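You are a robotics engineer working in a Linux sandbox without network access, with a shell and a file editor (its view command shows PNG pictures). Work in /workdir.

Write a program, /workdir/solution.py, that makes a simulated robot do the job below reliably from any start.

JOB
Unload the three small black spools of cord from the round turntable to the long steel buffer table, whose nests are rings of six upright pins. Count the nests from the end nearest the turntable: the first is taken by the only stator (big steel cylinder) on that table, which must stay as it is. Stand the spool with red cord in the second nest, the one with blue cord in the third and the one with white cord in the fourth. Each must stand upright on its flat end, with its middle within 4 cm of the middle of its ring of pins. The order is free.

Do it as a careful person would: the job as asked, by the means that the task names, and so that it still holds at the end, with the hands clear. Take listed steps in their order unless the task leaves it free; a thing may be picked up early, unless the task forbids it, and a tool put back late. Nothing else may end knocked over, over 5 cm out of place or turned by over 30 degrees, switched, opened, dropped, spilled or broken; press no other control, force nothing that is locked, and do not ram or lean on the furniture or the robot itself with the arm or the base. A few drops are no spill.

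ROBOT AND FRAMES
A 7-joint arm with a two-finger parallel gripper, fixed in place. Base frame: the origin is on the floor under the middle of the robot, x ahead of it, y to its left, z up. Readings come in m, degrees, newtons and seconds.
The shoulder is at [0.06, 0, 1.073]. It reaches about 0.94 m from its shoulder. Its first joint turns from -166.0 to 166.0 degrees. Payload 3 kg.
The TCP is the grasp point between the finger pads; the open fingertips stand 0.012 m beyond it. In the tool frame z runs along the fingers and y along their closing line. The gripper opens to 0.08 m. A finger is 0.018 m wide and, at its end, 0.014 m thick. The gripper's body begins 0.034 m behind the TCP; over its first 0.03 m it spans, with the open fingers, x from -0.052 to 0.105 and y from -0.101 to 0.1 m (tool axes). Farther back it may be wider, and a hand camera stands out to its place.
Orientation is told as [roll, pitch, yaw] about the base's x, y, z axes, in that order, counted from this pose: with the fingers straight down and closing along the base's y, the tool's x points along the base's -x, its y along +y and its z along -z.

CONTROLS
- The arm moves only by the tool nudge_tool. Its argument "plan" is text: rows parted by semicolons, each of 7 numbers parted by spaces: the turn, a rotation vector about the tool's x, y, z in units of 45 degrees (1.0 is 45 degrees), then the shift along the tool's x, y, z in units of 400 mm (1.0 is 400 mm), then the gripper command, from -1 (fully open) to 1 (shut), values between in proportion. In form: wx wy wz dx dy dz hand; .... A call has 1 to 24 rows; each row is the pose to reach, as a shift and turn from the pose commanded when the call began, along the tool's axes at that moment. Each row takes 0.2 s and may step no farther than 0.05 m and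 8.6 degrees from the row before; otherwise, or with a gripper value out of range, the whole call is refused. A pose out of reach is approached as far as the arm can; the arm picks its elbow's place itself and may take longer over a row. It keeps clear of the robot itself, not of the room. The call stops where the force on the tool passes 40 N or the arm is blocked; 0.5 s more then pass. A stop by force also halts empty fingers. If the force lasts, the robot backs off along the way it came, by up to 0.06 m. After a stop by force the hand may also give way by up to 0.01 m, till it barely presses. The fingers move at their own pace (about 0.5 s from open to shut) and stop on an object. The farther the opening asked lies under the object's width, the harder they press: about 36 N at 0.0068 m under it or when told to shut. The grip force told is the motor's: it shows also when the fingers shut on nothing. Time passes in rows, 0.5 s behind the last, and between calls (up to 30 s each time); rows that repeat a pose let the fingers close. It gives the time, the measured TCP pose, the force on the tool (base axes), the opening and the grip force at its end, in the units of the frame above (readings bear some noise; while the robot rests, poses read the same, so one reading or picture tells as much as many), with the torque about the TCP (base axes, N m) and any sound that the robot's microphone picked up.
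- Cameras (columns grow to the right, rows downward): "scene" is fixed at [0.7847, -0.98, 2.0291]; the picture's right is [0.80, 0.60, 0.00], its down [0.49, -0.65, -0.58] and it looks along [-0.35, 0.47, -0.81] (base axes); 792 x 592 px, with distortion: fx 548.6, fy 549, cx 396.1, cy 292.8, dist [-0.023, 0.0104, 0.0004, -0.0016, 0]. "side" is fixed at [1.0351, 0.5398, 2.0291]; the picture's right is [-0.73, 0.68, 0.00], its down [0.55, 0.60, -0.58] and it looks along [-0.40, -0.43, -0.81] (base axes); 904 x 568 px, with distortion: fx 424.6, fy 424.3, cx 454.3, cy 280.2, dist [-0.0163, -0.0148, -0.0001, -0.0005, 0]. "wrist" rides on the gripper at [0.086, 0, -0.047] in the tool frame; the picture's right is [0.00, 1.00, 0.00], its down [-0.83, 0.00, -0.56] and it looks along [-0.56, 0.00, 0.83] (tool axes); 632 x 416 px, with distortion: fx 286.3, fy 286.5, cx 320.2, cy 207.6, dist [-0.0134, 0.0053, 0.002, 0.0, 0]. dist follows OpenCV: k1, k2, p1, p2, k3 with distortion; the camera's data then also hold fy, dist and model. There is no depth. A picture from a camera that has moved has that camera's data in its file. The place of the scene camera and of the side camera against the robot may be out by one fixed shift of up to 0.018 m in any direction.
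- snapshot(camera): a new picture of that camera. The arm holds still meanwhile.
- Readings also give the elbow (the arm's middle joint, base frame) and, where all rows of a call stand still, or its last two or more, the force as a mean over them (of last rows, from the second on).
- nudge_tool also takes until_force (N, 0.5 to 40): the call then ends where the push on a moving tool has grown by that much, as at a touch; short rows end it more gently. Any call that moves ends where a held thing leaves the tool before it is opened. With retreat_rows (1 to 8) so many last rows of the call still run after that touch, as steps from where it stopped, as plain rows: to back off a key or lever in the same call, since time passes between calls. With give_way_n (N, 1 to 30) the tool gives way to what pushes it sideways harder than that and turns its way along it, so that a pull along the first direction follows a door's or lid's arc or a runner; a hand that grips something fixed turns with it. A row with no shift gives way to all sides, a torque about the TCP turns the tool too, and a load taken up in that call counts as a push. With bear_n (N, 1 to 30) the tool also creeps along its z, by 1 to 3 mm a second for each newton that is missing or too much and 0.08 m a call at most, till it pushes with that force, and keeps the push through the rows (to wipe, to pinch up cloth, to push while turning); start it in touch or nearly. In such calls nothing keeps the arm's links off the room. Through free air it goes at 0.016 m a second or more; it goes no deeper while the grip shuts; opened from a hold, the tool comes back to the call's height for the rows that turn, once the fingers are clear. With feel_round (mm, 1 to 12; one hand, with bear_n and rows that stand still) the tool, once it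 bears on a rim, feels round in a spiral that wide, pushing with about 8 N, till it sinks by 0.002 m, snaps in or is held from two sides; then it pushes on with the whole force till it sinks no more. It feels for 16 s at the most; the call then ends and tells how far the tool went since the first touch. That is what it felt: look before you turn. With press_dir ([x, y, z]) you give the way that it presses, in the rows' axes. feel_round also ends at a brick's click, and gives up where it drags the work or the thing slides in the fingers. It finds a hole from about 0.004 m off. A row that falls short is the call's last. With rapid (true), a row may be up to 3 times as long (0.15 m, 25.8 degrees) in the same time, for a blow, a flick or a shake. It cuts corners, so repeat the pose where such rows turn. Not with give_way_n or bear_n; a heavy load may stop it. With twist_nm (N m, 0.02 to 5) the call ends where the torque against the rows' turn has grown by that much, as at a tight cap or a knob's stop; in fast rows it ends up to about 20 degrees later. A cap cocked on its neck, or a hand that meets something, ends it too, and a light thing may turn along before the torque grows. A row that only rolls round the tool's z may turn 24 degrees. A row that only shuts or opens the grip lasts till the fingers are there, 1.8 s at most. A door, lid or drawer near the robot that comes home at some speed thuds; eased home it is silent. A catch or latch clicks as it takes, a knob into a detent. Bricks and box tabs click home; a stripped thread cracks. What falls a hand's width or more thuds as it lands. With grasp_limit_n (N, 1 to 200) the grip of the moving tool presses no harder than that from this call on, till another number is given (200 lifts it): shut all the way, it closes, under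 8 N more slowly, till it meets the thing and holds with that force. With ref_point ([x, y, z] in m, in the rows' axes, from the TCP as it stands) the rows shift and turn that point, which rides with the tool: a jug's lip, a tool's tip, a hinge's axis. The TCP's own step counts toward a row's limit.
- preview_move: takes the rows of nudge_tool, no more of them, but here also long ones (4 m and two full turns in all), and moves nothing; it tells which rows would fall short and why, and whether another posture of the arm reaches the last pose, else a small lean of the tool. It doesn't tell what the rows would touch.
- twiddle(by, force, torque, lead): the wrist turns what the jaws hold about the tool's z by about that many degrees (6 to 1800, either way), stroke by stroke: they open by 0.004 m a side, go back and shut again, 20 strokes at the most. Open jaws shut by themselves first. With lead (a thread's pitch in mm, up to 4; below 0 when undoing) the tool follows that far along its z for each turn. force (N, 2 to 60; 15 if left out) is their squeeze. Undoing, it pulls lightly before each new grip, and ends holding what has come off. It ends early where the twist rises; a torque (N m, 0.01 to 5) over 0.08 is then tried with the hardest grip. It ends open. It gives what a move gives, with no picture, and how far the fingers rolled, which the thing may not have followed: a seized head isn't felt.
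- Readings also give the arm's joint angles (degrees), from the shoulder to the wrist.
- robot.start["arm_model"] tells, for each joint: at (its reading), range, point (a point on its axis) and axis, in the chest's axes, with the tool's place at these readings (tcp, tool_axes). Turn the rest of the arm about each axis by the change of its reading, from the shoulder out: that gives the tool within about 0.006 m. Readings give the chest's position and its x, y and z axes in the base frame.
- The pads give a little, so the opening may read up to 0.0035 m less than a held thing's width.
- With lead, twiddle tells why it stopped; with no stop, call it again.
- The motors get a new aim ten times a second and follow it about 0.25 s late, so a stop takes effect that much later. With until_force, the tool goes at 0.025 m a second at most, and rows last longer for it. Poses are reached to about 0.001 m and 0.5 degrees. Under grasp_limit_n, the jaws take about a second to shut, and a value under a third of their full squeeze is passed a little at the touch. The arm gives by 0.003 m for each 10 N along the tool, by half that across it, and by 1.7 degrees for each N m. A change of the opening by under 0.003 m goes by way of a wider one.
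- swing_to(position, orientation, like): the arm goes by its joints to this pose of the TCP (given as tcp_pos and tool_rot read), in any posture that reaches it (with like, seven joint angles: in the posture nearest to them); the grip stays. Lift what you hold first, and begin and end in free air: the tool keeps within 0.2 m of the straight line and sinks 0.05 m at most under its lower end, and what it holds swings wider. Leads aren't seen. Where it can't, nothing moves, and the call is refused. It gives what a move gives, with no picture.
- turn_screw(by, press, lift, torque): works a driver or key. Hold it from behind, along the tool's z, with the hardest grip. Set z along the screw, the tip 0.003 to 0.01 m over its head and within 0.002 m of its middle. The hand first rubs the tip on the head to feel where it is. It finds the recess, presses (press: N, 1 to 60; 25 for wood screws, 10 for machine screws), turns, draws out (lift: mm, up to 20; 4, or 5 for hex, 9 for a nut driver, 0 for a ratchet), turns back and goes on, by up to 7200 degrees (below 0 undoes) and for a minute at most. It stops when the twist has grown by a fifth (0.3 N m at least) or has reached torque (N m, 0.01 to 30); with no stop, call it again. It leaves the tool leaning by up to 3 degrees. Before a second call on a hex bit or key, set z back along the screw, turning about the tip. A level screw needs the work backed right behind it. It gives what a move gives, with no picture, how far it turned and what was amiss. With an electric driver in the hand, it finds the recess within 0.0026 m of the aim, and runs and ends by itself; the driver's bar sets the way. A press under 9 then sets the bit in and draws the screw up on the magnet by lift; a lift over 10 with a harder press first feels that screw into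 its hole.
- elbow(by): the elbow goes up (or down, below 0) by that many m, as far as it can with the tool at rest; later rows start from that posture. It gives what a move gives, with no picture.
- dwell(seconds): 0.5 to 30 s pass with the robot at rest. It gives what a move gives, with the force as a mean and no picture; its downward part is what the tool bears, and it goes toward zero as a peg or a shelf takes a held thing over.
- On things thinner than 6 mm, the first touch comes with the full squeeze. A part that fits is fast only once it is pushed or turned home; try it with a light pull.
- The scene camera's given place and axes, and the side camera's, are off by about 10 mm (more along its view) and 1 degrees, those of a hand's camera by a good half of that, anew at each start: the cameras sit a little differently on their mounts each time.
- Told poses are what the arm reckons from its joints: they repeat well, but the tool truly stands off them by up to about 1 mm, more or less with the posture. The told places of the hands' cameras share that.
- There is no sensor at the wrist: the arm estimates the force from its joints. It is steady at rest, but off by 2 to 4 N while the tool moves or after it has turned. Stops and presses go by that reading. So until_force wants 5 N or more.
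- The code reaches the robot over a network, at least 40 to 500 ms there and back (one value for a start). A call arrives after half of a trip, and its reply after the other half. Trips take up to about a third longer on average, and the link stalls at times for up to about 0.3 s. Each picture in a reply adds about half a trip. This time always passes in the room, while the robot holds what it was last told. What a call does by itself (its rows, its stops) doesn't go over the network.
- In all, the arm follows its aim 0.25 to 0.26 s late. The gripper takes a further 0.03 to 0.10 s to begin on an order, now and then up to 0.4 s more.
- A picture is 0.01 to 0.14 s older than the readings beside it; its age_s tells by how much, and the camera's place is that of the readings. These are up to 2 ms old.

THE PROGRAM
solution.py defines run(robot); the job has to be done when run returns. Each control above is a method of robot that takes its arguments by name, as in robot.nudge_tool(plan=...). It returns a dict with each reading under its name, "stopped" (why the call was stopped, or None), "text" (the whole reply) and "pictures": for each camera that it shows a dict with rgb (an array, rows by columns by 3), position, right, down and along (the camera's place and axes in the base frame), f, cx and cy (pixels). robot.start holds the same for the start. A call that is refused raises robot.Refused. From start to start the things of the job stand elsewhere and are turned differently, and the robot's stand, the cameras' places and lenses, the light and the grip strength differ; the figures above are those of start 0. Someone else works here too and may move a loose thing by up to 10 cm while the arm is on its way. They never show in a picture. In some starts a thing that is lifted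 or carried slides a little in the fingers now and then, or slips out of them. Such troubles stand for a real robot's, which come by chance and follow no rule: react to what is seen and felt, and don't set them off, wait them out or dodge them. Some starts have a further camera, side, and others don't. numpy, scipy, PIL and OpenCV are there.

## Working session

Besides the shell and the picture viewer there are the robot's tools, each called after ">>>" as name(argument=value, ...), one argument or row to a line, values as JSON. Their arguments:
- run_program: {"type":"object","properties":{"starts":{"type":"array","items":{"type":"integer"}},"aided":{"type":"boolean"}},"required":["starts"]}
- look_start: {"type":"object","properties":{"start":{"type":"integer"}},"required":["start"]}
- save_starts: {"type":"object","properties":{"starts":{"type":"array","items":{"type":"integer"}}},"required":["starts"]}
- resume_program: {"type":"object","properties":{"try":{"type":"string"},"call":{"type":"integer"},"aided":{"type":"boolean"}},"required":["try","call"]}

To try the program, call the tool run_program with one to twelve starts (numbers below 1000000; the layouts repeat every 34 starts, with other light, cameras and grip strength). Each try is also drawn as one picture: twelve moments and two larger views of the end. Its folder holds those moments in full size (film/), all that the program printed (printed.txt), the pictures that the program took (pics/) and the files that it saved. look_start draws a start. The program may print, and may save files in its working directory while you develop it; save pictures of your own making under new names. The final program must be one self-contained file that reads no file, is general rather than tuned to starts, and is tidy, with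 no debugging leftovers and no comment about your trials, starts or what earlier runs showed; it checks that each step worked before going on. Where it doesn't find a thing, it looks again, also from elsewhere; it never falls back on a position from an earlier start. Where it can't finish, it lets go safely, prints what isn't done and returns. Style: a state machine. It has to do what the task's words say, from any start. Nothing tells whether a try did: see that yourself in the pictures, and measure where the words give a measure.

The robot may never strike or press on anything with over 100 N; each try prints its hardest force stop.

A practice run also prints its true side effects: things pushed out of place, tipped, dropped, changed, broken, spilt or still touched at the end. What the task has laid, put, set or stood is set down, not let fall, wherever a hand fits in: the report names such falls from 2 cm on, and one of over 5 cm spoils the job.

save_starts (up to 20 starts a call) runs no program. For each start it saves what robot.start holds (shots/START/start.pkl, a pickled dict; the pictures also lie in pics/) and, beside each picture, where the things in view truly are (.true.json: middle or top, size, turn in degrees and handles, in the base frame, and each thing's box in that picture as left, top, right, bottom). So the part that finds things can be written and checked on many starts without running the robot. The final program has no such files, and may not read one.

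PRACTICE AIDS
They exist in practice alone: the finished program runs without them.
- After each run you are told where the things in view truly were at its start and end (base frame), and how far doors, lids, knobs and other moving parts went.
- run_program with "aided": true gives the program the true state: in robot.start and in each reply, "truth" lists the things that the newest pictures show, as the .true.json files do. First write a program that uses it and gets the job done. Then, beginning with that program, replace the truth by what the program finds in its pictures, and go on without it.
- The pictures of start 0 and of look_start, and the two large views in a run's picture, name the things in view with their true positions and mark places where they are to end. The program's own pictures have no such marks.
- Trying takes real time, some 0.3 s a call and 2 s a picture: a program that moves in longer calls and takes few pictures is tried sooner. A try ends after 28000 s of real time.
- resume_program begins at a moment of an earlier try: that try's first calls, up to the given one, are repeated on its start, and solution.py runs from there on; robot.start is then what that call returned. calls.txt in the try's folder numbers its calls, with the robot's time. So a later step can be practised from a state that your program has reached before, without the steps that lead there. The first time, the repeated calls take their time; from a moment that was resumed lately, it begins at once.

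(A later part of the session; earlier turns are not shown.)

>>> run_program(
  starts=[68,69,70,71,72,73,74,75,76,77,78,79],
)

```text
start 68: the program ran to its end; ended at 228 s after 119 calls; force stops 0; side effects: none; picture: runs/012_start68/film.png
truly, at the start (base frame, m): lacing cord spool middle [0.682, 0.352, 0.839], turned 71.0 degrees; buffer table second nest top [0.666, -0.44, 1.0], turned 45.0 degrees; lacing cord spool middle [0.545, 0.468, 0.839], turned 67.0 degrees; buffer table third nest top [0.45, -0.656, 1.0], turned 45.0 degrees; lacing cord spool middle [0.728, 0.588, 0.839], turned 52.0 degrees; buffer table fourth nest top [0.235, -0.871, 1.0], turned 45.0 degrees; stator middle [0.841, -0.296, 1.152], turned 138.0 degrees
truly, at the end (base frame, m): lacing cord spool middle [0.661, -0.436, 1.039], turned 35.0 degrees; buffer table second nest top [0.666, -0.44, 1.0], turned 45.0 degrees; lacing cord spool middle [0.446, -0.651, 1.039], turned -86.0 degrees; buffer table third nest top [0.45, -0.656, 1.0], turned 45.0 degrees; lacing cord spool middle [0.231, -0.867, 1.039], turned -71.0 degrees; buffer table fourth nest top [0.235, -0.871, 1.0], turned 45.0 degrees; stator middle [0.841, -0.296, 1.152], turned 138.0 degrees
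truly, parts that move: rotary table turns from 0 (shut) to 360 (open) degrees: 0 at the start, 0 to 0 on the way, 0 at the end
The white spool is not where it was seen; looking again.
Done: all three spools stand in their nests.

start 69: the program ran to its end; ended at 270 s after 140 calls; force stops 0; side effects: none; picture: runs/012_start69/film.png
truly, at the start (base frame, m): lacing cord spool middle [0.379, 0.484, 0.839], turned 161.0 degrees; buffer table second nest top [0.454, -0.369, 1.0], turned 45.0 degrees; lacing cord spool middle [0.223, 0.499, 0.839], turned -153.0 degrees; buffer table third nest top [0.238, -0.585, 1.0], turned 45.0 degrees; lacing cord spool middle [0.477, 0.664, 0.839], turned -179.0 degrees; buffer table fourth nest top [0.023, -0.8, 1.0], turned 45.0 degrees; stator middle [0.669, -0.153, 1.152], turned 33.0 degrees
truly, at the end (base frame, m): lacing cord spool middle [0.452, -0.362, 1.039], turned 33.0 degrees; buffer table second nest top [0.454, -0.369, 1.0], turned 45.0 degrees; lacing cord spool middle [0.237, -0.579, 1.039], turned 108.0 degrees; buffer table third nest top [0.238, -0.585, 1.0], turned 45.0 degrees; lacing cord spool middle [0.025, -0.796, 1.039], turned 61.0 degrees; buffer table fourth nest top [0.023, -0.8, 1.0], turned 45.0 degrees; stator middle [0.669, -0.153, 1.152], turned 33.0 degrees
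truly, parts that move: rotary table turns from 0 (shut) to 360 (open) degrees: 0 at the start, 0 to 0 on the way, -0 at the end
grasp: the red spool is not in the hand
Done: all three spools stand in their nests.

start 70: the program ran to its end; ended at 251 s after 108 calls; force stops 0; side effects: none; picture: runs/012_start70/film.png
truly, at the start (base frame, m): lacing cord spool middle [0.484, 0.491, 0.839], turned 157.0 degrees; buffer table second nest top [0.454, -0.298, 1.0], turned 45.0 degrees; lacing cord spool middle [0.219, 0.566, 0.839], turned -165.0 degrees; buffer table third nest top [0.238, -0.514, 1.0], turned 45.0 degrees; lacing cord spool middle [0.468, 0.753, 0.839], turned -95.0 degrees; buffer table fourth nest top [0.022, -0.73, 1.0], turned 45.0 degrees; stator middle [0.718, -0.195, 1.152], turned 61.0 degrees
truly, at the end (base frame, m): lacing cord spool middle [0.451, -0.292, 1.039], turned 26.0 degrees; buffer table second nest top [0.454, -0.298, 1.0], turned 45.0 degrees; lacing cord spool middle [0.235, -0.508, 1.039], turned 35.0 degrees; buffer table third nest top [0.238, -0.514, 1.0], turned 45.0 degrees; lacing cord spool middle [0.02, -0.724, 1.039], turned 111.0 degrees; buffer table fourth nest top [0.022, -0.73, 1.0], turned 45.0 degrees; stator middle [0.718, -0.195, 1.152], turned 61.0 degrees
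truly, parts that move: rotary table turns from 0 (shut) to 360 (open) degrees: 0 at the start, 0 to 0 on the way, 0 at the end
Done: all three spools stand in their nests.

start 71: the program ran to its end; ended at 232 s after 116 calls; force stops 0; side effects: none; picture: runs/012_start71/film.png
truly, at the start (base frame, m): lacing cord spool middle [0.477, 0.577, 0.839], turned 80.0 degrees; buffer table second nest top [0.525, -0.298, 1.0], turned 45.0 degrees; lacing cord spool middle [0.216, 0.629, 0.839], turned 137.0 degrees; buffer table third nest top [0.309, -0.514, 1.0], turned 45.0 degrees; lacing cord spool middle [0.537, 0.734, 0.839], turned -79.0 degrees; buffer table fourth nest top [0.093, -0.73, 1.0], turned 45.0 degrees; stator middle [0.772, -0.146, 1.152], turned 176.0 degrees
truly, at the end (base frame, m): lacing cord spool middle [0.52, -0.292, 1.039], turned 28.0 degrees; buffer table second nest top [0.525, -0.298, 1.0], turned 45.0 degrees; lacing cord spool middle [0.306, -0.508, 1.039], turned -18.0 degrees; buffer table third nest top [0.309, -0.514, 1.0], turned 45.0 degrees; lacing cord spool middle [0.093, -0.725, 1.039], turned 117.0 degrees; buffer table fourth nest top [0.093, -0.73, 1.0], turned 45.0 degrees; stator middle [0.772, -0.146, 1.152], turned 176.0 degrees
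truly, parts that move: rotary table turns from 0 (shut) to 360 (open) degrees: 0 at the start, 0 to 0 on the way, 0 at the end
The red spool is not where it was seen; looking again.
Done: all three spools stand in their nests.

start 72: the program ran to its end; ended at 207 s after 107 calls; force stops 0; side effects: none; picture: runs/012_start72/film.png
truly, at the start (base frame, m): lacing cord spool middle [0.502, 0.488, 0.839], turned 45.0 degrees; buffer table second nest top [0.525, -0.369, 1.0], turned 45.0 degrees; lacing cord spool middle [0.401, 0.549, 0.839], turned -160.0 degrees; buffer table third nest top [0.309, -0.585, 1.0], turned 45.0 degrees; lacing cord spool middle [0.617, 0.668, 0.839], turned -135.0 degrees; buffer table fourth nest top [0.093, -0.8, 1.0], turned 45.0 degrees; stator middle [0.726, -0.065, 1.152], turned -118.0 degrees
truly, at the end (base frame, m): lacing cord spool middle [0.522, -0.364, 1.039], turned -56.0 degrees; buffer table second nest top [0.525, -0.369, 1.0], turned 45.0 degrees; lacing cord spool middle [0.307, -0.581, 1.039], turned 60.0 degrees; buffer table third nest top [0.309, -0.585, 1.0], turned 45.0 degrees; lacing cord spool middle [0.094, -0.799, 1.039], turned 88.0 degrees; buffer table fourth nest top [0.093, -0.8, 1.0], turned 45.0 degrees; stator middle [0.726, -0.065, 1.152], turned -118.0 degrees
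truly, parts that move: rotary table turns from 0 (shut) to 360 (open) degrees: 0 at the start, 0 to 0 on the way, -0 at the end
Done: all three spools stand in their nests.

start 73: the program ran to its end; ended at 202 s after 106 calls; force stops 0; side effects: none; picture: runs/012_start73/film.png
truly, at the start (base frame, m): lacing cord spool middle [0.517, 0.595, 0.839], turned 133.0 degrees; buffer table second nest top [0.489, -0.192, 1.0], turned 45.0 degrees; lacing cord spool middle [0.255, 0.785, 0.839], turned 20.0 degrees; buffer table third nest top [0.274, -0.408, 1.0], turned 45.0 degrees; lacing cord spool middle [0.402, 0.788, 0.839], turned -54.0 degrees; buffer table fourth nest top [0.058, -0.624, 1.0], turned 45.0 degrees; stator middle [0.61, 0.09, 1.152], turned 28.0 degrees
truly, at the end (base frame, m): lacing cord spool middle [0.489, -0.187, 1.039], turned 12.0 degrees; buffer table second nest top [0.489, -0.192, 1.0], turned 45.0 degrees; lacing cord spool middle [0.274, -0.402, 1.039], turned -128.0 degrees; buffer table third nest top [0.274, -0.408, 1.0], turned 45.0 degrees; lacing cord spool middle [0.058, -0.619, 1.039], turned 140.0 degrees; buffer table fourth nest top [0.058, -0.624, 1.0], turned 45.0 degrees; stator middle [0.61, 0.09, 1.152], turned 28.0 degrees
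truly, parts that move: rotary table turns from 0 (shut) to 360 (open) degrees: 0 at the start, 0 to 0 on the way, -0 at the end
Done: all three spools stand in their nests.

start 74: the program ran to its end; ended at 213 s after 106 calls; force stops 0; side effects: none; picture: runs/012_start74/film.png
truly, at the start (base frame, m): lacing cord spool middle [0.411, 0.514, 0.839], turned 89.0 degrees; buffer table second nest top [0.419, -0.263, 1.0], turned 45.0 degrees; lacing cord spool middle [0.084, 0.781, 0.839], turned 120.0 degrees; buffer table third nest top [0.203, -0.479, 1.0], turned 45.0 degrees; lacing cord spool middle [0.435, 0.776, 0.839], turned -156.0 degrees; buffer table fourth nest top [-0.013, -0.694, 1.0], turned 45.0 degrees; stator middle [0.634, -0.047, 1.152], turned 33.0 degrees
truly, at the end (base frame, m): lacing cord spool middle [0.421, -0.261, 1.039], turned -18.0 degrees; buffer table second nest top [0.419, -0.263, 1.0], turned 45.0 degrees; lacing cord spool middle [0.203, -0.476, 1.039], turned -81.0 degrees; buffer table third nest top [0.203, -0.479, 1.0], turned 45.0 degrees; lacing cord spool middle [-0.013, -0.691, 1.039], turned 65.0 degrees; buffer table fourth nest top [-0.013, -0.694, 1.0], turned 45.0 degrees; stator middle [0.634, -0.047, 1.152], turned 33.0 degrees
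truly, parts that move: rotary table turns from 0 (shut) to 360 (open) degrees: 0 at the start, 0 to 0 on the way, -0 at the end
Done: all three spools stand in their nests.

start 75: the program ran to its end; ended at 213 s after 115 calls; force stops 0; side effects: none; picture: runs/012_start75/film.png
truly, at the start (base frame, m): lacing cord spool middle [0.501, 0.516, 0.839], turned 19.0 degrees; buffer table second nest top [0.489, -0.263, 1.0], turned 45.0 degrees; lacing cord spool middle [0.211, 0.744, 0.839], turned 49.0 degrees; buffer table third nest top [0.274, -0.479, 1.0], turned 45.0 degrees; lacing cord spool middle [0.433, 0.726, 0.839], turned 43.0 degrees; buffer table fourth nest top [0.058, -0.694, 1.0], turned 45.0 degrees; stator middle [0.689, 0.031, 1.152], turned -133.0 degrees
truly, at the end (base frame, m): lacing cord spool middle [0.488, -0.259, 1.039], turned -23.0 degrees; buffer table second nest top [0.489, -0.263, 1.0], turned 45.0 degrees; lacing cord spool middle [0.276, -0.474, 1.039], turned -110.0 degrees; buffer table third nest top [0.274, -0.479, 1.0], turned 45.0 degrees; lacing cord spool middle [0.057, -0.691, 1.039], turned 170.0 degrees; buffer table fourth nest top [0.058, -0.694, 1.0], turned 45.0 degrees; stator middle [0.689, 0.031, 1.152], turned -133.0 degrees
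truly, parts that move: rotary table turns from 0 (shut) to 360 (open) degrees: 0 at the start, 0 to 0 on the way, -0 at the end
The red spool is not where it was seen; looking again.
Done: all three spools stand in their nests.

start 76: the program ran to its end; ended at 219 s after 117 calls; force stops 0; side effects: none; picture: runs/012_start76/film.png
truly, at the start (base frame, m): lacing cord spool middle [0.429, 0.686, 0.839], turned 136.0 degrees; buffer table second nest top [0.454, -0.228, 1.0], turned 45.0 degrees; lacing cord spool middle [0.151, 0.793, 0.839], turned -78.0 degrees; buffer table third nest top [0.238, -0.443, 1.0], turned 45.0 degrees; lacing cord spool middle [0.478, 0.803, 0.839], turned 162.0 degrees; buffer table fourth nest top [0.023, -0.659, 1.0], turned 45.0 degrees; stator middle [0.632, -0.078, 1.152], turned -100.0 degrees
truly, at the end (base frame, m): lacing cord spool middle [0.462, -0.23, 1.039], turned 70.0 degrees; buffer table second nest top [0.454, -0.228, 1.0], turned 45.0 degrees; lacing cord spool middle [0.248, -0.441, 1.039], turned -41.0 degrees; buffer table third nest top [0.238, -0.443, 1.0], turned 45.0 degrees; lacing cord spool middle [0.027, -0.654, 1.039], turned -2.0 degrees; buffer table fourth nest top [0.023, -0.659, 1.0], turned 45.0 degrees; stator middle [0.632, -0.078, 1.152], turned -100.0 degrees
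truly, parts that move: rotary table turns from 0 (shut) to 360 (open) degrees: 0 at the start, 0 to 0 on the way, 0 at the end
The blue spool has tilted in the fingers by 15 degrees.
Done: all three spools stand in their nests.

start 77: the program ran to its end; ended at 217 s after 117 calls; force stops 0; side effects: none; picture: runs/012_start77/film.png
truly, at the start (base frame, m): lacing cord spool middle [0.369, 0.591, 0.839], turned -108.0 degrees; buffer table second nest top [0.454, -0.157, 1.0], turned 45.0 degrees; lacing cord spool middle [0.232, 0.672, 0.839], turned -165.0 degrees; buffer table third nest top [0.238, -0.373, 1.0], turned 45.0 degrees; lacing cord spool middle [0.38, 0.78, 0.839], turned -148.0 degrees; buffer table fourth nest top [0.023, -0.588, 1.0], turned 45.0 degrees; stator middle [0.67, 0.059, 1.152], turned 33.0 degrees
truly, at the end (base frame, m): lacing cord spool middle [0.457, -0.155, 1.039], turned -131.0 degrees; buffer table second nest top [0.454, -0.157, 1.0], turned 45.0 degrees; lacing cord spool middle [0.236, -0.372, 1.039], turned 40.0 degrees; buffer table third nest top [0.238, -0.373, 1.0], turned 45.0 degrees; lacing cord spool middle [0.028, -0.587, 1.039], turned -9.0 degrees; buffer table fourth nest top [0.023, -0.588, 1.0], turned 45.0 degrees; stator middle [0.67, 0.059, 1.152], turned 33.0 degrees
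truly, parts that move: rotary table turns from 0 (shut) to 360 (open) degrees: 0 at the start, 0 to 0 on the way, 0 at the end
The white spool has tilted in the fingers by 14 degrees.
Done: all three spools stand in their nests.

start 78: the program ran to its end; ended at 230 s after 106 calls; force stops 0; side effects: none; picture: runs/012_start78/film.png
truly, at the start (base frame, m): lacing cord spool middle [0.359, 0.643, 0.839], turned -77.0 degrees; buffer table second nest top [0.454, -0.228, 1.0], turned 45.0 degrees; lacing cord spool middle [0.137, 0.804, 0.839], turned 101.0 degrees; buffer table third nest top [0.238, -0.443, 1.0], turned 45.0 degrees; lacing cord spool middle [0.432, 0.782, 0.839], turned -81.0 degrees; buffer table fourth nest top [0.022, -0.659, 1.0], turned 45.0 degrees; stator middle [0.669, -0.012, 1.152], turned 33.0 degrees
truly, at the end (base frame, m): lacing cord spool middle [0.455, -0.226, 1.039], turned -171.0 degrees; buffer table second nest top [0.454, -0.228, 1.0], turned 45.0 degrees; lacing cord spool middle [0.238, -0.441, 1.039], turned -92.0 degrees; buffer table third nest top [0.238, -0.443, 1.0], turned 45.0 degrees; lacing cord spool middle [0.02, -0.655, 1.039], turned 131.0 degrees; buffer table fourth nest top [0.022, -0.659, 1.0], turned 45.0 degrees; stator middle [0.669, -0.012, 1.152], turned 33.0 degrees
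truly, parts that move: rotary table turns from 0 (shut) to 360 (open) degrees: 0 at the start, 0 to 0 on the way, -0 at the end
Done: all three spools stand in their nests.

start 79: the program ran to its end; ended at 289 s after 146 calls; force stops 0; side effects: none; picture: runs/012_start79/film.png
truly, at the start (base frame, m): lacing cord spool middle [0.451, 0.399, 0.839], turned 157.0 degrees; buffer table second nest top [0.454, -0.369, 1.0], turned 45.0 degrees; lacing cord spool middle [0.206, 0.499, 0.839], turned -32.0 degrees; buffer table third nest top [0.238, -0.585, 1.0], turned 45.0 degrees; lacing cord spool middle [0.481, 0.653, 0.839], turned 4.0 degrees; buffer table fourth nest top [0.023, -0.8, 1.0], turned 45.0 degrees; stator middle [0.669, -0.153, 1.152], turned 33.0 degrees
truly, at the end (base frame, m): lacing cord spool middle [0.451, -0.365, 1.039], turned 105.0 degrees; buffer table second nest top [0.454, -0.369, 1.0], turned 45.0 degrees; lacing cord spool middle [0.236, -0.58, 1.039], turned -134.0 degrees; buffer table third nest top [0.238, -0.585, 1.0], turned 45.0 degrees; lacing cord spool middle [0.02, -0.795, 1.039], turned -106.0 degrees; buffer table fourth nest top [0.023, -0.8, 1.0], turned 45.0 degrees; stator middle [0.669, -0.153, 1.152], turned 33.0 degrees
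truly, parts that move: rotary table turns from 0 (shut) to 360 (open) degrees: 0 at the start, 0 to 0 on the way, -0 at the end
The red spool is not where it was seen; looking again.
Done: all three spools stand in their nests.
```

```bash
cd /workdir && python ana.py 'runs/012*'
```

```text
012_start68 r L10 r25/10 tilt-6 b L-20 r43/28 w L-45 r24/17 a:q0.37 w L-40 r7/19 ref
012_start69 r L0 r41/28 a:q0.54 gap0.0 RECOVER r L0 r38/28 b L0 r41/28 w L-20 r27/30
012_start70 r L10 r11/17 b L0 r41/27 w L-30 r22/26 ref ref
012_start71 r L0 r41/26 a:q0.26 r L0 r22/26 b L0 r41/27 w L-35 r24/24 ref
012_start72 r L0 r26/29 b L0 r41/28 w L-45 r1/22 ref
012_start73 r L10 r13/15 tilt-10 b L-10 r36/31 w L-20 r38/28
012_start74 r L0 r36/27 b L-10 r29/31 w L-30 r23/25 tilt5
012_start75 r L0 r22/27 a:q0.43 r L0 r28/27 b L0 r41/28 w L-10 r38/38
012_start76 r L-20 r27/25 b L-20 r32/29 tilt15 tilt3 w L-45 r26/23 ref
012_start77 r L0 r41/27 b L0 r41/27 w L-20 r42/30 tilt14
012_start78 r L0 r41/28 b L-20 r33/29 w L-30 r34/26
012_start79 r L0 r33/28 a:q0.4 r L0 r25/28 b L0 r41/28 w L-20 r27/30
```

```bash
cd /workdir && ls && cat mk.sh && wc -l src/* && cat src/a_head.py src/b_vision.py
```

```text
ana.py
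cal.py
cal1.pkl
dump.py
ed.py
exp.sh
geo.py
inh.py
lib.py
mk.sh
mont.py
out.txt
ov.py
ov2.py
pics
rel.py
runs
shots
solution.py
src
start0
taim.py
tgeom.py
tgeom2.py
theld.py
tplan.py
tplan2.py
tplan3.py
tspool.py
tvis.py
v
cd /workdir; cat src/a_head.py src/b_vision.py src/c_motion.py src/d_job.py > lib.py
if [ "$1" = final ]; then cp lib.py solution.py; else cat lib.py src/y_debug.py > solution.py; fi
python -c "import solution"
   65 src/a_head.py
  353 src/b_vision.py
  280 src/c_motion.py
  257 src/d_job.py
   57 src/x_aided.py
   53 src/y_debug.py
    7 src/z_exp.py
 1072 total
"""Unload three spools of cord from the turntable into the nests of the buffer table.

The hand camera surveys the cell, a small planner picks for each spool a lean of the hand that
is in reach and clear of the stators and pins, and a state machine (class Job) does the work.
Lengths are in metres and angles in degrees, in the base frame unless said otherwise.
"""
from collections import Counter, namedtuple
from itertools import combinations, product

import cv2
import numpy as np
from scipy import ndimage, optimize, signal
from scipy.spatial.transform import Rotation

NEST_OF = {"red": 2, "blue": 3, "white": 4}

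# Dimensions of the equipment.
SPOOL_RADIUS, SPOOL_HEIGHT, CORD_RADIUS = 0.035, 0.078, 0.0295
FLANGE, FLANGE_ROOT = 0.003, 0.0073  # a flange's thickness at its rim and at the cord
TURNTABLE_Z, TURNTABLE_RADIUS, COLUMN_RADIUS = 0.80, 0.514, 0.045
STATION_CIRCLE, STATION_PLATE = 0.295, 0.014  # the three stator stations of the turntable
STATION = ((0.2, 0.016), (0.13, 0.16), (0.11, 0.31))  # radius and height round a plate, its posts and its stator
STATOR_RADIUS, STATOR_CORE, STATOR_WINDING, STATOR_HEIGHT = 0.103, 0.168, 0.21, 0.304
TABLE_Z, NEST_PITCH, PIN_HEIGHT = 1.00, 0.305, 0.062
# The upright posts round a nest's middle: along the table towards its first nest, and to the left.
PINS = np.array([[0.103, 0.059], [0.005, 0.119], [-0.072, 0.094], [-0.114, 0.032],
                 [-0.087, -0.078], [0.021, -0.117], [0.108, -0.047]])

UP = np.array([0.0, 0.0, 1.0])
SHOULDER = np.array([0.06, 0.0])
PAD_MIDDLE, FINGER_ROOM = 0.004, 0.0318  # beyond the TCP; free between the fingers behind it
WIDE_OPEN, MOST_ROWS = 0.08, 24
TOUCH_FORCE, FREEING_FORCE = 6, 25
TRAVEL_Z = TABLE_Z + STATOR_HEIGHT + SPOOL_HEIGHT + 0.04
TRAVEL_REACH = 0.46
USUAL_LEANS, STEEP_LEANS = (0, 10, 20, -10, -20, -30, -35, -40, -45), (30, 40, -55)
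LIFT = 0.035  # a spool rises and sinks upright over this height
MOST_TILT = 12  # of a spool that is set down
NEST_TOLERANCE = 0.022  # leaves room for the error of the survey within the 4 cm allowed
LEAST_QUALITY, GOOD_QUALITY = 0.6, 0.8  # of a thing found in pictures


def heading(angle):
    """Level unit vector(s) at this angle from the x axis."""
    angle = np.radians(angle)
    return np.stack([np.cos(angle), np.sin(angle)], -1)


def angle_of(vector):
    return np.degrees(np.arctan2(vector[1], vector[0]))


def at_height(xy, z):
    xy = np.asarray(xy, float)[..., :2]
    return np.concatenate([xy, np.full(xy.shape[:-1] + (1,), z)], -1)


def length(vector):
    return np.linalg.norm(vector, axis=-1)


def reach_to(xy):
    return length(xy - SHOULDER)


# ---------------------------------------------------------------- the hand camera

# The camera's place, and its right, down and along as rows, in the tool frame.
Mount = namedtuple("Mount", "position axes")
NOMINAL_MOUNT = Mount(np.array([0.0857, 0.0, -0.0472]),
                      np.array([[0.0, 1.0, 0.0], [-0.827, 0.0, -0.5622], [-0.5622, 0.0, 0.827]]))
# Where an open finger's black pad borders on its grey body: two lines, in the tool frame.
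PAD_BORDER = np.array([[[0.0075, 0.0497, 0.0108], [0.0075, 0.0497, -0.0043]],
                       [[0.0075, 0.0484, -0.0047], [-0.01, 0.0486, -0.0044]]])
# An open finger with a small margin: y and z in the tool frame.
FINGER_OUTLINE = ((0.038, 0.014), (0.057, 0.014), (0.038, -0.006), (0.068, -0.018), (0.052, -0.022))


def tool_axes(readings):
    return Rotation.from_euler("xyz", readings["tool_rot"], degrees=True).as_matrix() @ np.diag([-1.0, 1.0, -1.0])


class View:
    """A picture of the hand camera with the tool pose that it was taken from."""

    def __init__(self, picture, readings, mount=NOMINAL_MOUNT):
        self.rgb = np.ascontiguousarray(picture["rgb"], np.uint8)
        self.grey = cv2.cvtColor(self.rgb, cv2.COLOR_RGB2GRAY)
        self.shade = np.log(cv2.GaussianBlur(self.rgb.max(2).astype(np.float32), (0, 0), 0.8) + 12)
        self.lens = np.array([[picture["f"], 0, picture["cx"]],
                              [0, picture.get("fy", picture["f"]), picture["cy"]], [0, 0, 1.0]])
        self.distortion = np.array(picture.get("dist", [0.0] * 5), float)
        self.tcp, self.tool = np.array(readings["tcp_pos"]), tool_axes(readings)
        self.mount = mount

    @property
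    def position(self):
        return self.tcp + self.tool @ self.mount.position

    @property
    def axes(self):
        return self.mount.axes @ self.tool.T

    def pixels(self, local):
        """Pixels of points given in the camera's own axes; far outside for those out of its field."""
        depth = np.maximum(local[..., 2], 1e-3)
        x, y = local[..., 0] / depth, local[..., 1] / depth
        k1, k2, p1, p2, k3 = self.distortion
        r2 = x * x + y * y
        radial = 1 + r2 * (k1 + r2 * (k2 + r2 * k3))
        bent = np.stack([x * radial + 2 * p1 * x * y + p2 * (r2 + 2 * x * x),
                         y * radial + 2 * p2 * x * y + p1 * (r2 + 2 * y * y)], -1)
        return np.where(r2[..., None] < 3, bent * self.lens.diagonal()[:2] + self.lens[:2, 2], -1e3)

    def unhidden(self):
        """Mask of the pixels that the open fingers leave free."""
        mask = np.full(self.grey.shape, 255, np.uint8)
        for side in (-1, 1):
            corners = [(x, side * y, z) for x in (-0.011, 0.011) for y, z in FINGER_OUTLINE]
            outline = self.pixels((corners - self.mount.position) @ self.mount.axes.T)
            cv2.fillConvexPoly(mask, cv2.convexHull(outline[outline[:, 1] > 0].astype(np.int32)), 0)
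        return mask

    def masked(self, image):
        return np.where(self.unhidden(), image, np.nan)

    def project(self, points):
        return self.pixels((points - self.position) @ self.axes.T)

    def sample(self, points, image=None):
        """The picture's shade (or this image of it) at points in space; NaN where they aren't seen."""
        return look_up(self.masked(self.shade if image is None else image), self.project(points))

    def features(self):
        """Unit rays (camera axes) and descriptors of the picture's distinct spots."""
        spots, descriptors = cv2.SIFT_create(1200, contrastThreshold=0.012).detectAndCompute(self.grey, self.unhidden())
        flat = cv2.undistortPoints(np.array([[spot.pt] for spot in spots]), self.lens, self.distortion)
        rays = at_height(flat[:, 0], 1.0)
        return rays / length(rays)[:, None], descriptors


def look_up(image, pixels):
    return ndimage.map_coordinates(image, [pixels[..., 1], pixels[..., 0]], order=1, cval=np.nan)


def camera_place(views, axes):
    """The camera's place on the hand that explains where the finger pads show in these views."""
    shade = np.median([view.shade for view in views], 0)
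    shares = np.linspace(0.08, 0.92, 8)[:, None, None]
    border = (PAD_BORDER[:, 0] * shares + PAD_BORDER[:, 1] * (1 - shares)).reshape(-1, 3)
    border = np.vstack([border, border * [1, -1, 1]])
    outward = np.sign(border) * [0, 1, 0]

    def contrast(places, width):
        body, pad = (look_up(shade, views[0].pixels((border + side * width * outward - places[..., None, :]) @ axes.T))
                     for side in (1, -1))
        return np.tanh(np.nan_to_num(body - pad)).mean(-1)

    steps = np.arange(-0.018, 0.0181, 0.0015)
    places = NOMINAL_MOUNT.position + np.stack(np.meshgrid(steps, steps, steps), -1).reshape(-1, 3)
    place = places[contrast(places, 0.0015).argmax()]
    for width in (0.0008, 0.0003):
        place = climb(lambda trial: contrast(trial, width), place, [0.001] * 3)
    return place


def calibrate(views):
    """Find how the camera sits on the hand, from the fingers and from spots seen in several views."""
    features = [view.features() for view in views]
    matches = [(i, j, features[i][0][best.queryIdx], features[j][0][best.trainIdx])
               for i, j in combinations(range(len(views)), 2)
               for best, second in cv2.BFMatcher().knnMatch(features[i][1], features[j][1], k=2)
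               if best.distance < 0.75 * second.distance]
    first, other, first_rays, other_rays = map(np.array, zip(*matches))
    tools, tcps = np.array([view.tool for view in views]), np.array([view.tcp for view in views])
    places = tcps + tools @ camera_place(views, NOMINAL_MOUNT.axes)

    def turned(turn):
        return Rotation.from_rotvec(turn, degrees=True).apply(NOMINAL_MOUNT.axes)

    def ray_gaps(turn):
        a, b = (np.einsum("nij,nj->ni", tools[index], rays @ turned(turn))
                for index, rays in ((first, first_rays), (other, other_rays)))
        across_a, across_b = (np.cross(places[other] - places[first], rays) for rays in (a, b))
        return views[0].lens[0, 0] * (across_a * b).sum(1) / (np.hypot(length(across_a), length(across_b)) + 1e-6)

    turn = np.zeros(3)
    likely = abs(ray_gaps(turn)) < 12
    for scale in (2.0, 0.6):
        turn = optimize.least_squares(lambda trial: np.r_[ray_gaps(trial)[likely], np.tile(0.2 * trial, 25)],
                                      turn, loss="cauchy", f_scale=scale).x
    return Mount(camera_place(views, turned(turn)), turned(turn))


def climb(score, guess, steps):
    """The nearby maximum of a function of a few numbers."""
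    simplex = np.vstack([np.zeros(len(steps)), np.eye(len(steps))])
    found = optimize.minimize(lambda x: -score(guess + x * steps), simplex[0], method="Nelder-Mead",
                              options={"initial_simplex": simplex, "xatol": 0.02})
    return guess + found.x * steps


# ---------------------------------------------------------------- finding things

class Grid:
    """A square of level points round a middle, for maps seen from above."""

    def __init__(self, middle, half_width, cell):
        steps = np.arange(-half_width, half_width, cell)
        self.xy = np.stack(np.meshgrid(middle[0] + steps, middle[1] + steps), -1)
        self.cell = cell

    def read(self, values, xy):
        return np.nan_to_num(look_up(values, (xy - self.xy[0, 0]) / self.cell))

    def peaks(self, values, apart, count):
        """The places and values of the highest local maxima."""
        rows, columns = np.nonzero(values == ndimage.maximum_filter(values, int(apart / self.cell)))
        order = np.argsort(-values[rows, columns])[:count]
        return [(self.xy[rows[k], columns[k]], values[rows[k], columns[k]]) for k in order]

    def circles(self, view, z, radius):
        """For each point, which share of a level circle round it shows as an edge in the view."""
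        down, right = np.gradient(view.sample(at_height(self.xy, z)))
        slope = np.nan_to_num(right + 1j * down)
        edges = slope ** 2 / (abs(slope) ** 2 + 0.02 ** 2)
        steps = np.arange(-int(radius / self.cell) - 3, int(radius / self.cell) + 4)
        offset = steps + 1j * steps[:, None]
        ring = np.exp(-0.5 * (abs(offset) - radius / self.cell) ** 2)
        return signal.fftconvolve(edges, ring * np.exp(-2j * np.angle(offset)) / ring.sum(), "same").real


Turntable = namedtuple("Turntable", "middle stators quality")
Table = namedtuple("Table", "first_nest direction stator quality")
Spool = namedtuple("Spool", "xy floor colour quality")


def stator_map(views, grid, floor):
    """How much each point looks like the axis of a stator, by the rims of its core and winding."""
    rims = ((STATOR_CORE, STATOR_RADIUS), (STATOR_WINDING - 0.012, 0.098), (STATOR_CORE, 0.07), (0.035, STATOR_RADIUS))
    return np.mean([sum(grid.circles(view, floor + z, radius) for view in views) for z, radius in rims], 0)


def find_turntable(views):
    """The turntable's middle, by its rim, and the three stators round it; None if it doesn't show."""
    grid = Grid(SHOULDER, 1.9, 0.008)
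    middle, quality = grid.peaks(sum(grid.circles(view, TURNTABLE_Z, TURNTABLE_RADIUS) for view in views), 0.2, 1)[0]
    if quality < LEAST_QUALITY:
        return None
    grid = Grid(middle, 0.56, 0.003)
    rim = sum(grid.circles(view, TURNTABLE_Z, TURNTABLE_RADIUS) for view in views)
    middle = grid.peaks(rim * (length(grid.xy - middle) < 0.03), 0.1, 1)[0][0]
    stations = middle + STATION_CIRCLE * heading(np.arange(0, 120, 0.5)[:, None] + [0, 120, 240])
    scores = grid.read(stator_map(views, grid, TURNTABLE_Z + STATION_PLATE), stations).sum(1)
    return Turntable(middle, stations[scores.argmax()], quality)


def pin_map(view, grid):
    """How much each point looks like the foot of a pin: a dark base and shaft, a bright collar between."""
    darkness = cv2.morphologyEx(view.shade, cv2.MORPH_BLACKHAT, cv2.getStructuringElement(cv2.MORPH_ELLIPSE, (15, 15)))
    glint = cv2.morphologyEx(view.shade, cv2.MORPH_TOPHAT, cv2.getStructuringElement(cv2.MORPH_ELLIPSE, (5, 5)))
    parts = ((0.004, darkness), (0.02, cv2.dilate(glint, np.ones((5, 5)))), (0.044, darkness))
    signs = [np.tanh(np.nan_to_num(view.sample(at_height(grid.xy, TABLE_Z + z), image)) / 0.15) for z, image in parts]
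    found = np.cbrt(np.prod(signs, 0))
    return ndimage.gaussian_filter(found, 0.004 / grid.cell) - ndimage.gaussian_filter(found, 0.02 / grid.cell)


def nest_middle(first_nest, direction, number):
    return first_nest - (number - 1) * NEST_PITCH * heading(direction)


def pins_of(first_nest, direction, numbers):
    ring = PINS @ heading([direction, direction + 90])
    return np.concatenate([nest_middle(first_nest, direction, number)[..., None, :] + ring for number in numbers], -2)


def find_table(views, turntable):
    """The stator on the buffer table and the row of rings of pins that leads on from it, away from the turntable."""
    grid = Grid(SHOULDER, 1.2, 0.004)
    pins = sum(pin_map(view, grid) for view in views)
    stators = stator_map(views, grid, TABLE_Z) * (length(grid.xy - turntable.middle) > TURNTABLE_RADIUS)

    def fit(first_nest, direction):
        return grid.read(pins, pins_of(first_nest, direction, NEST_OF.values())).mean(-1)

    tables = []
    for stator, _ in grid.peaks(stators, 0.2, 2):
        nests = Grid(stator, NEST_PITCH / 2, 0.006).xy
        nests = nests[length(nests - stator) < NEST_PITCH / 2]
        directions = angle_of(turntable.middle - stator) + np.arange(-90, 90, 0.75)
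        scores = np.array([fit(nests, direction) for direction in directions])
        i, j = np.unravel_index(scores.argmax(), scores.shape)
        best = climb(lambda x: fit(x[:2], x[2]), np.r_[nests[j], directions[i]], [0.003, 0.003, 0.3])
        tables.append(Table(best[:2], best[2], stator, fit(best[:2], best[2])))
    least = max(LEAST_QUALITY, *(0.8 * table.quality for table in tables))
    return next((table for table in tables if table.quality > least), None)


def spool_edges(camera):
    """The black borders of a spool that face a camera: its top flange and the foot of its cord.

    Gives points on them and for each the way from black to bright, all in the spool's own frame.
    """
    outward = at_height(heading(np.arange(0, 360, 6)), 0.0)
    beside, above = outward @ camera - SPOOL_RADIUS, camera[2] - SPOOL_HEIGHT + FLANGE
    top = (SPOOL_RADIUS - 0.0005) * outward + (SPOOL_HEIGHT - FLANGE / 2) * UP
    top[beside > 0, 2] -= FLANGE / 2
    underside = beside > max(1.2 * above, 0)
    top[underside] = CORD_RADIUS * outward[underside] + (SPOOL_HEIGHT - FLANGE_ROOT) * UP
    shown, front = (beside > 0) | (above > 0), outward[beside > max(0.2 * above, 0)]
    return np.vstack([top[shown], CORD_RADIUS * front + FLANGE_ROOT * UP]), np.vstack([outward[shown], -front])


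def fit_edges(view, shade, placement, guess):
    """Adjust a few lengths, which placement turns into a spool's foot and axes, to the picture.

    Gives the lengths and, as the quality, the share of the spool's borders that show.
    """
    def project(points, lengths):
        foot, axes = placement(lengths)
        return view.project(foot + points @ axes.T)

    offsets = np.arange(-20, 21) / 20
    for play in (0.005, 0.005, 0.0025, 0.0025, 0.001):
        foot, axes = placement(guess)
        camera = (view.position - foot) @ axes
        scale = view.lens[0, 0] / length(camera - SPOOL_HEIGHT * UP)
        span, slack = 2 + play * scale, 0.5 + 0.0009 * scale
        points, to_bright = spool_edges(camera)
        pixels = project(points, guess)
        normals = (project(points + 1e-4 * np.cross(UP, to_bright), guess) - pixels) @ [[0, 1], [-1, 0]]
        normals *= np.sign(((project(points + 1e-4 * to_bright, guess) - pixels) * normals).sum(1))[:, None]
        normals /= length(normals)[:, None] + 1e-9
        shades = look_up(shade, pixels[:, None] + normals[:, None] * span * offsets[:, None])
        seen = np.isfinite(shades).all(1)
        if seen.sum() < 16:
            return guess, 0.0
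        slopes = ndimage.gaussian_filter1d(shades[seen], max(10 / span, 1), order=1) * 20 / span
        slopes = np.maximum(slopes, -0.4 * slopes)
        edge, clear = span * offsets[slopes.argmax(1)], np.minimum(slopes.max(1) / 0.03, 1)
        rates = np.stack([((project(points, guess + 1e-4 * way) - pixels) * normals).sum(1)[seen] / 1e-4
                          for way in np.eye(len(guess))], 1)
        change = optimize.least_squares(lambda x: np.r_[clear * (rates @ x - edge), 100 * x], 0 * guess,
                                        loss="cauchy", f_scale=slack / 2, x_scale=0.001).x
        guess = guess + change
    return guess, (clear * (abs(rates @ change - edge) < slack)).mean()


def fit_spool(view, xy, floor):
    """The standing spool near xy that fits the picture best."""
    xy, quality = fit_edges(view, view.masked(view.shade), lambda trial: (at_height(trial, floor), np.eye(3)), xy)
    return Spool(xy, floor, None, quality)


def held_tilt(view, foot, lean):
    """By how much a spool, gripped upright at this lean with its foot so far from the TCP, has tilted since.

    As it slides down onto its flange, a spool can swing into line with the fingers.
    """
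    def placement(lengths):
        axes = Rotation.from_rotvec(lengths[3] / SPOOL_HEIGHT * view.tool[:, 1]).as_matrix()
        return view.tcp + axes @ lengths[:3], axes

    fits = [fit_edges(view, view.shade, placement, np.r_[foot - slide * UP, tilt * SPOOL_HEIGHT])
            for tilt in np.radians(np.linspace(0, -lean, 1 + round(abs(lean) / 7))) for slide in (0, 0.006, 0.012)]
    lengths, quality = max(fits, key=lambda fit: fit[1] - 0.2 * abs(fit[0][3]) / SPOOL_HEIGHT)
    return np.clip(np.degrees(lengths[3] / SPOOL_HEIGHT), *sorted((0, -lean))) if quality > GOOD_QUALITY else 0.0


def top_shade(view, spool):
    """The shade of a spool's top if that is smooth and dark, else None."""
    disc = (heading(np.arange(0, 360, 12))[:, None] * [[0.008], [0.016], [0.025]]).reshape(-1, 2)
    top = view.sample(at_height(spool.xy + disc, spool.floor + SPOOL_HEIGHT))
    top, disc = top[np.isfinite(top)], at_height(disc[np.isfinite(top)], 1.0)
    if len(top) < 30 or np.median(top) > np.percentile(view.shade, 70):
        return None
    roughness = np.std(top - disc @ np.linalg.lstsq(disc, top, rcond=None)[0])
    return np.median(top) if roughness < 0.15 else None


def cord_colour(view, xy, floor, black):
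    """The colour of the cord on a standing spool whose top has this shade; None if it can't be told."""
    away = view.position - at_height(xy, floor + SPOOL_HEIGHT)
    if length(away[:2]) - SPOOL_RADIUS < 0.25 * away[2]:
        return None
    side = xy + CORD_RADIUS * heading(angle_of(away) + np.linspace(-35, 35, 9))
    points = np.concatenate([at_height(side, floor + z) for z in np.linspace(0.015, 0.042, 8)])
    colours = np.stack([view.sample(points, view.rgb[..., k]) for k in range(3)], -1)
    colours = colours[np.isfinite(colours[:, 0])]
    if len(colours) < 20:
        return None
    cast = np.median(view.rgb.reshape(-1, 3), 0) + 1
    red, green, blue = np.log(colours * cast.mean() / cast + 12).T
    shares = {"red": red - np.maximum(green, blue) > 0.35, "blue": (blue - red > 0.45) & (blue - green > 0.2),
              "white": (abs(red - blue) < 0.25) & (green - black > 0.4)}
    return next((name for name, share in shares.items() if share.mean() > 0.6), None)


def spool_fits(view, middle, radius, floor):
    """Spools fitted at the middle and wherever a rim of their size shows within the radius, best first."""
    grid = Grid(middle, radius + 0.05, 0.002)
    rims = grid.circles(view, floor + SPOOL_HEIGHT - FLANGE / 2, SPOOL_RADIUS) * (length(grid.xy - middle) < radius)
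    seeds = [middle] + [xy for xy, share in grid.peaks(rims, 0.03, 16) if share > 0.08]
    return sorted((fit_spool(view, xy, floor) for xy in seeds), key=lambda fit: -fit.quality)


def find_spools(view, middle, radius, floor):
    """The spools that the view shows standing on this floor, with their cord in sight."""
    spools = []
    for spool in spool_fits(view, middle, radius, floor):
        black = top_shade(view, spool) if spool.quality > LEAST_QUALITY else None
        colour = black and cord_colour(view, spool.xy, floor, black)
        if colour:
            spools.append(spool._replace(colour=colour))
    return spools
```

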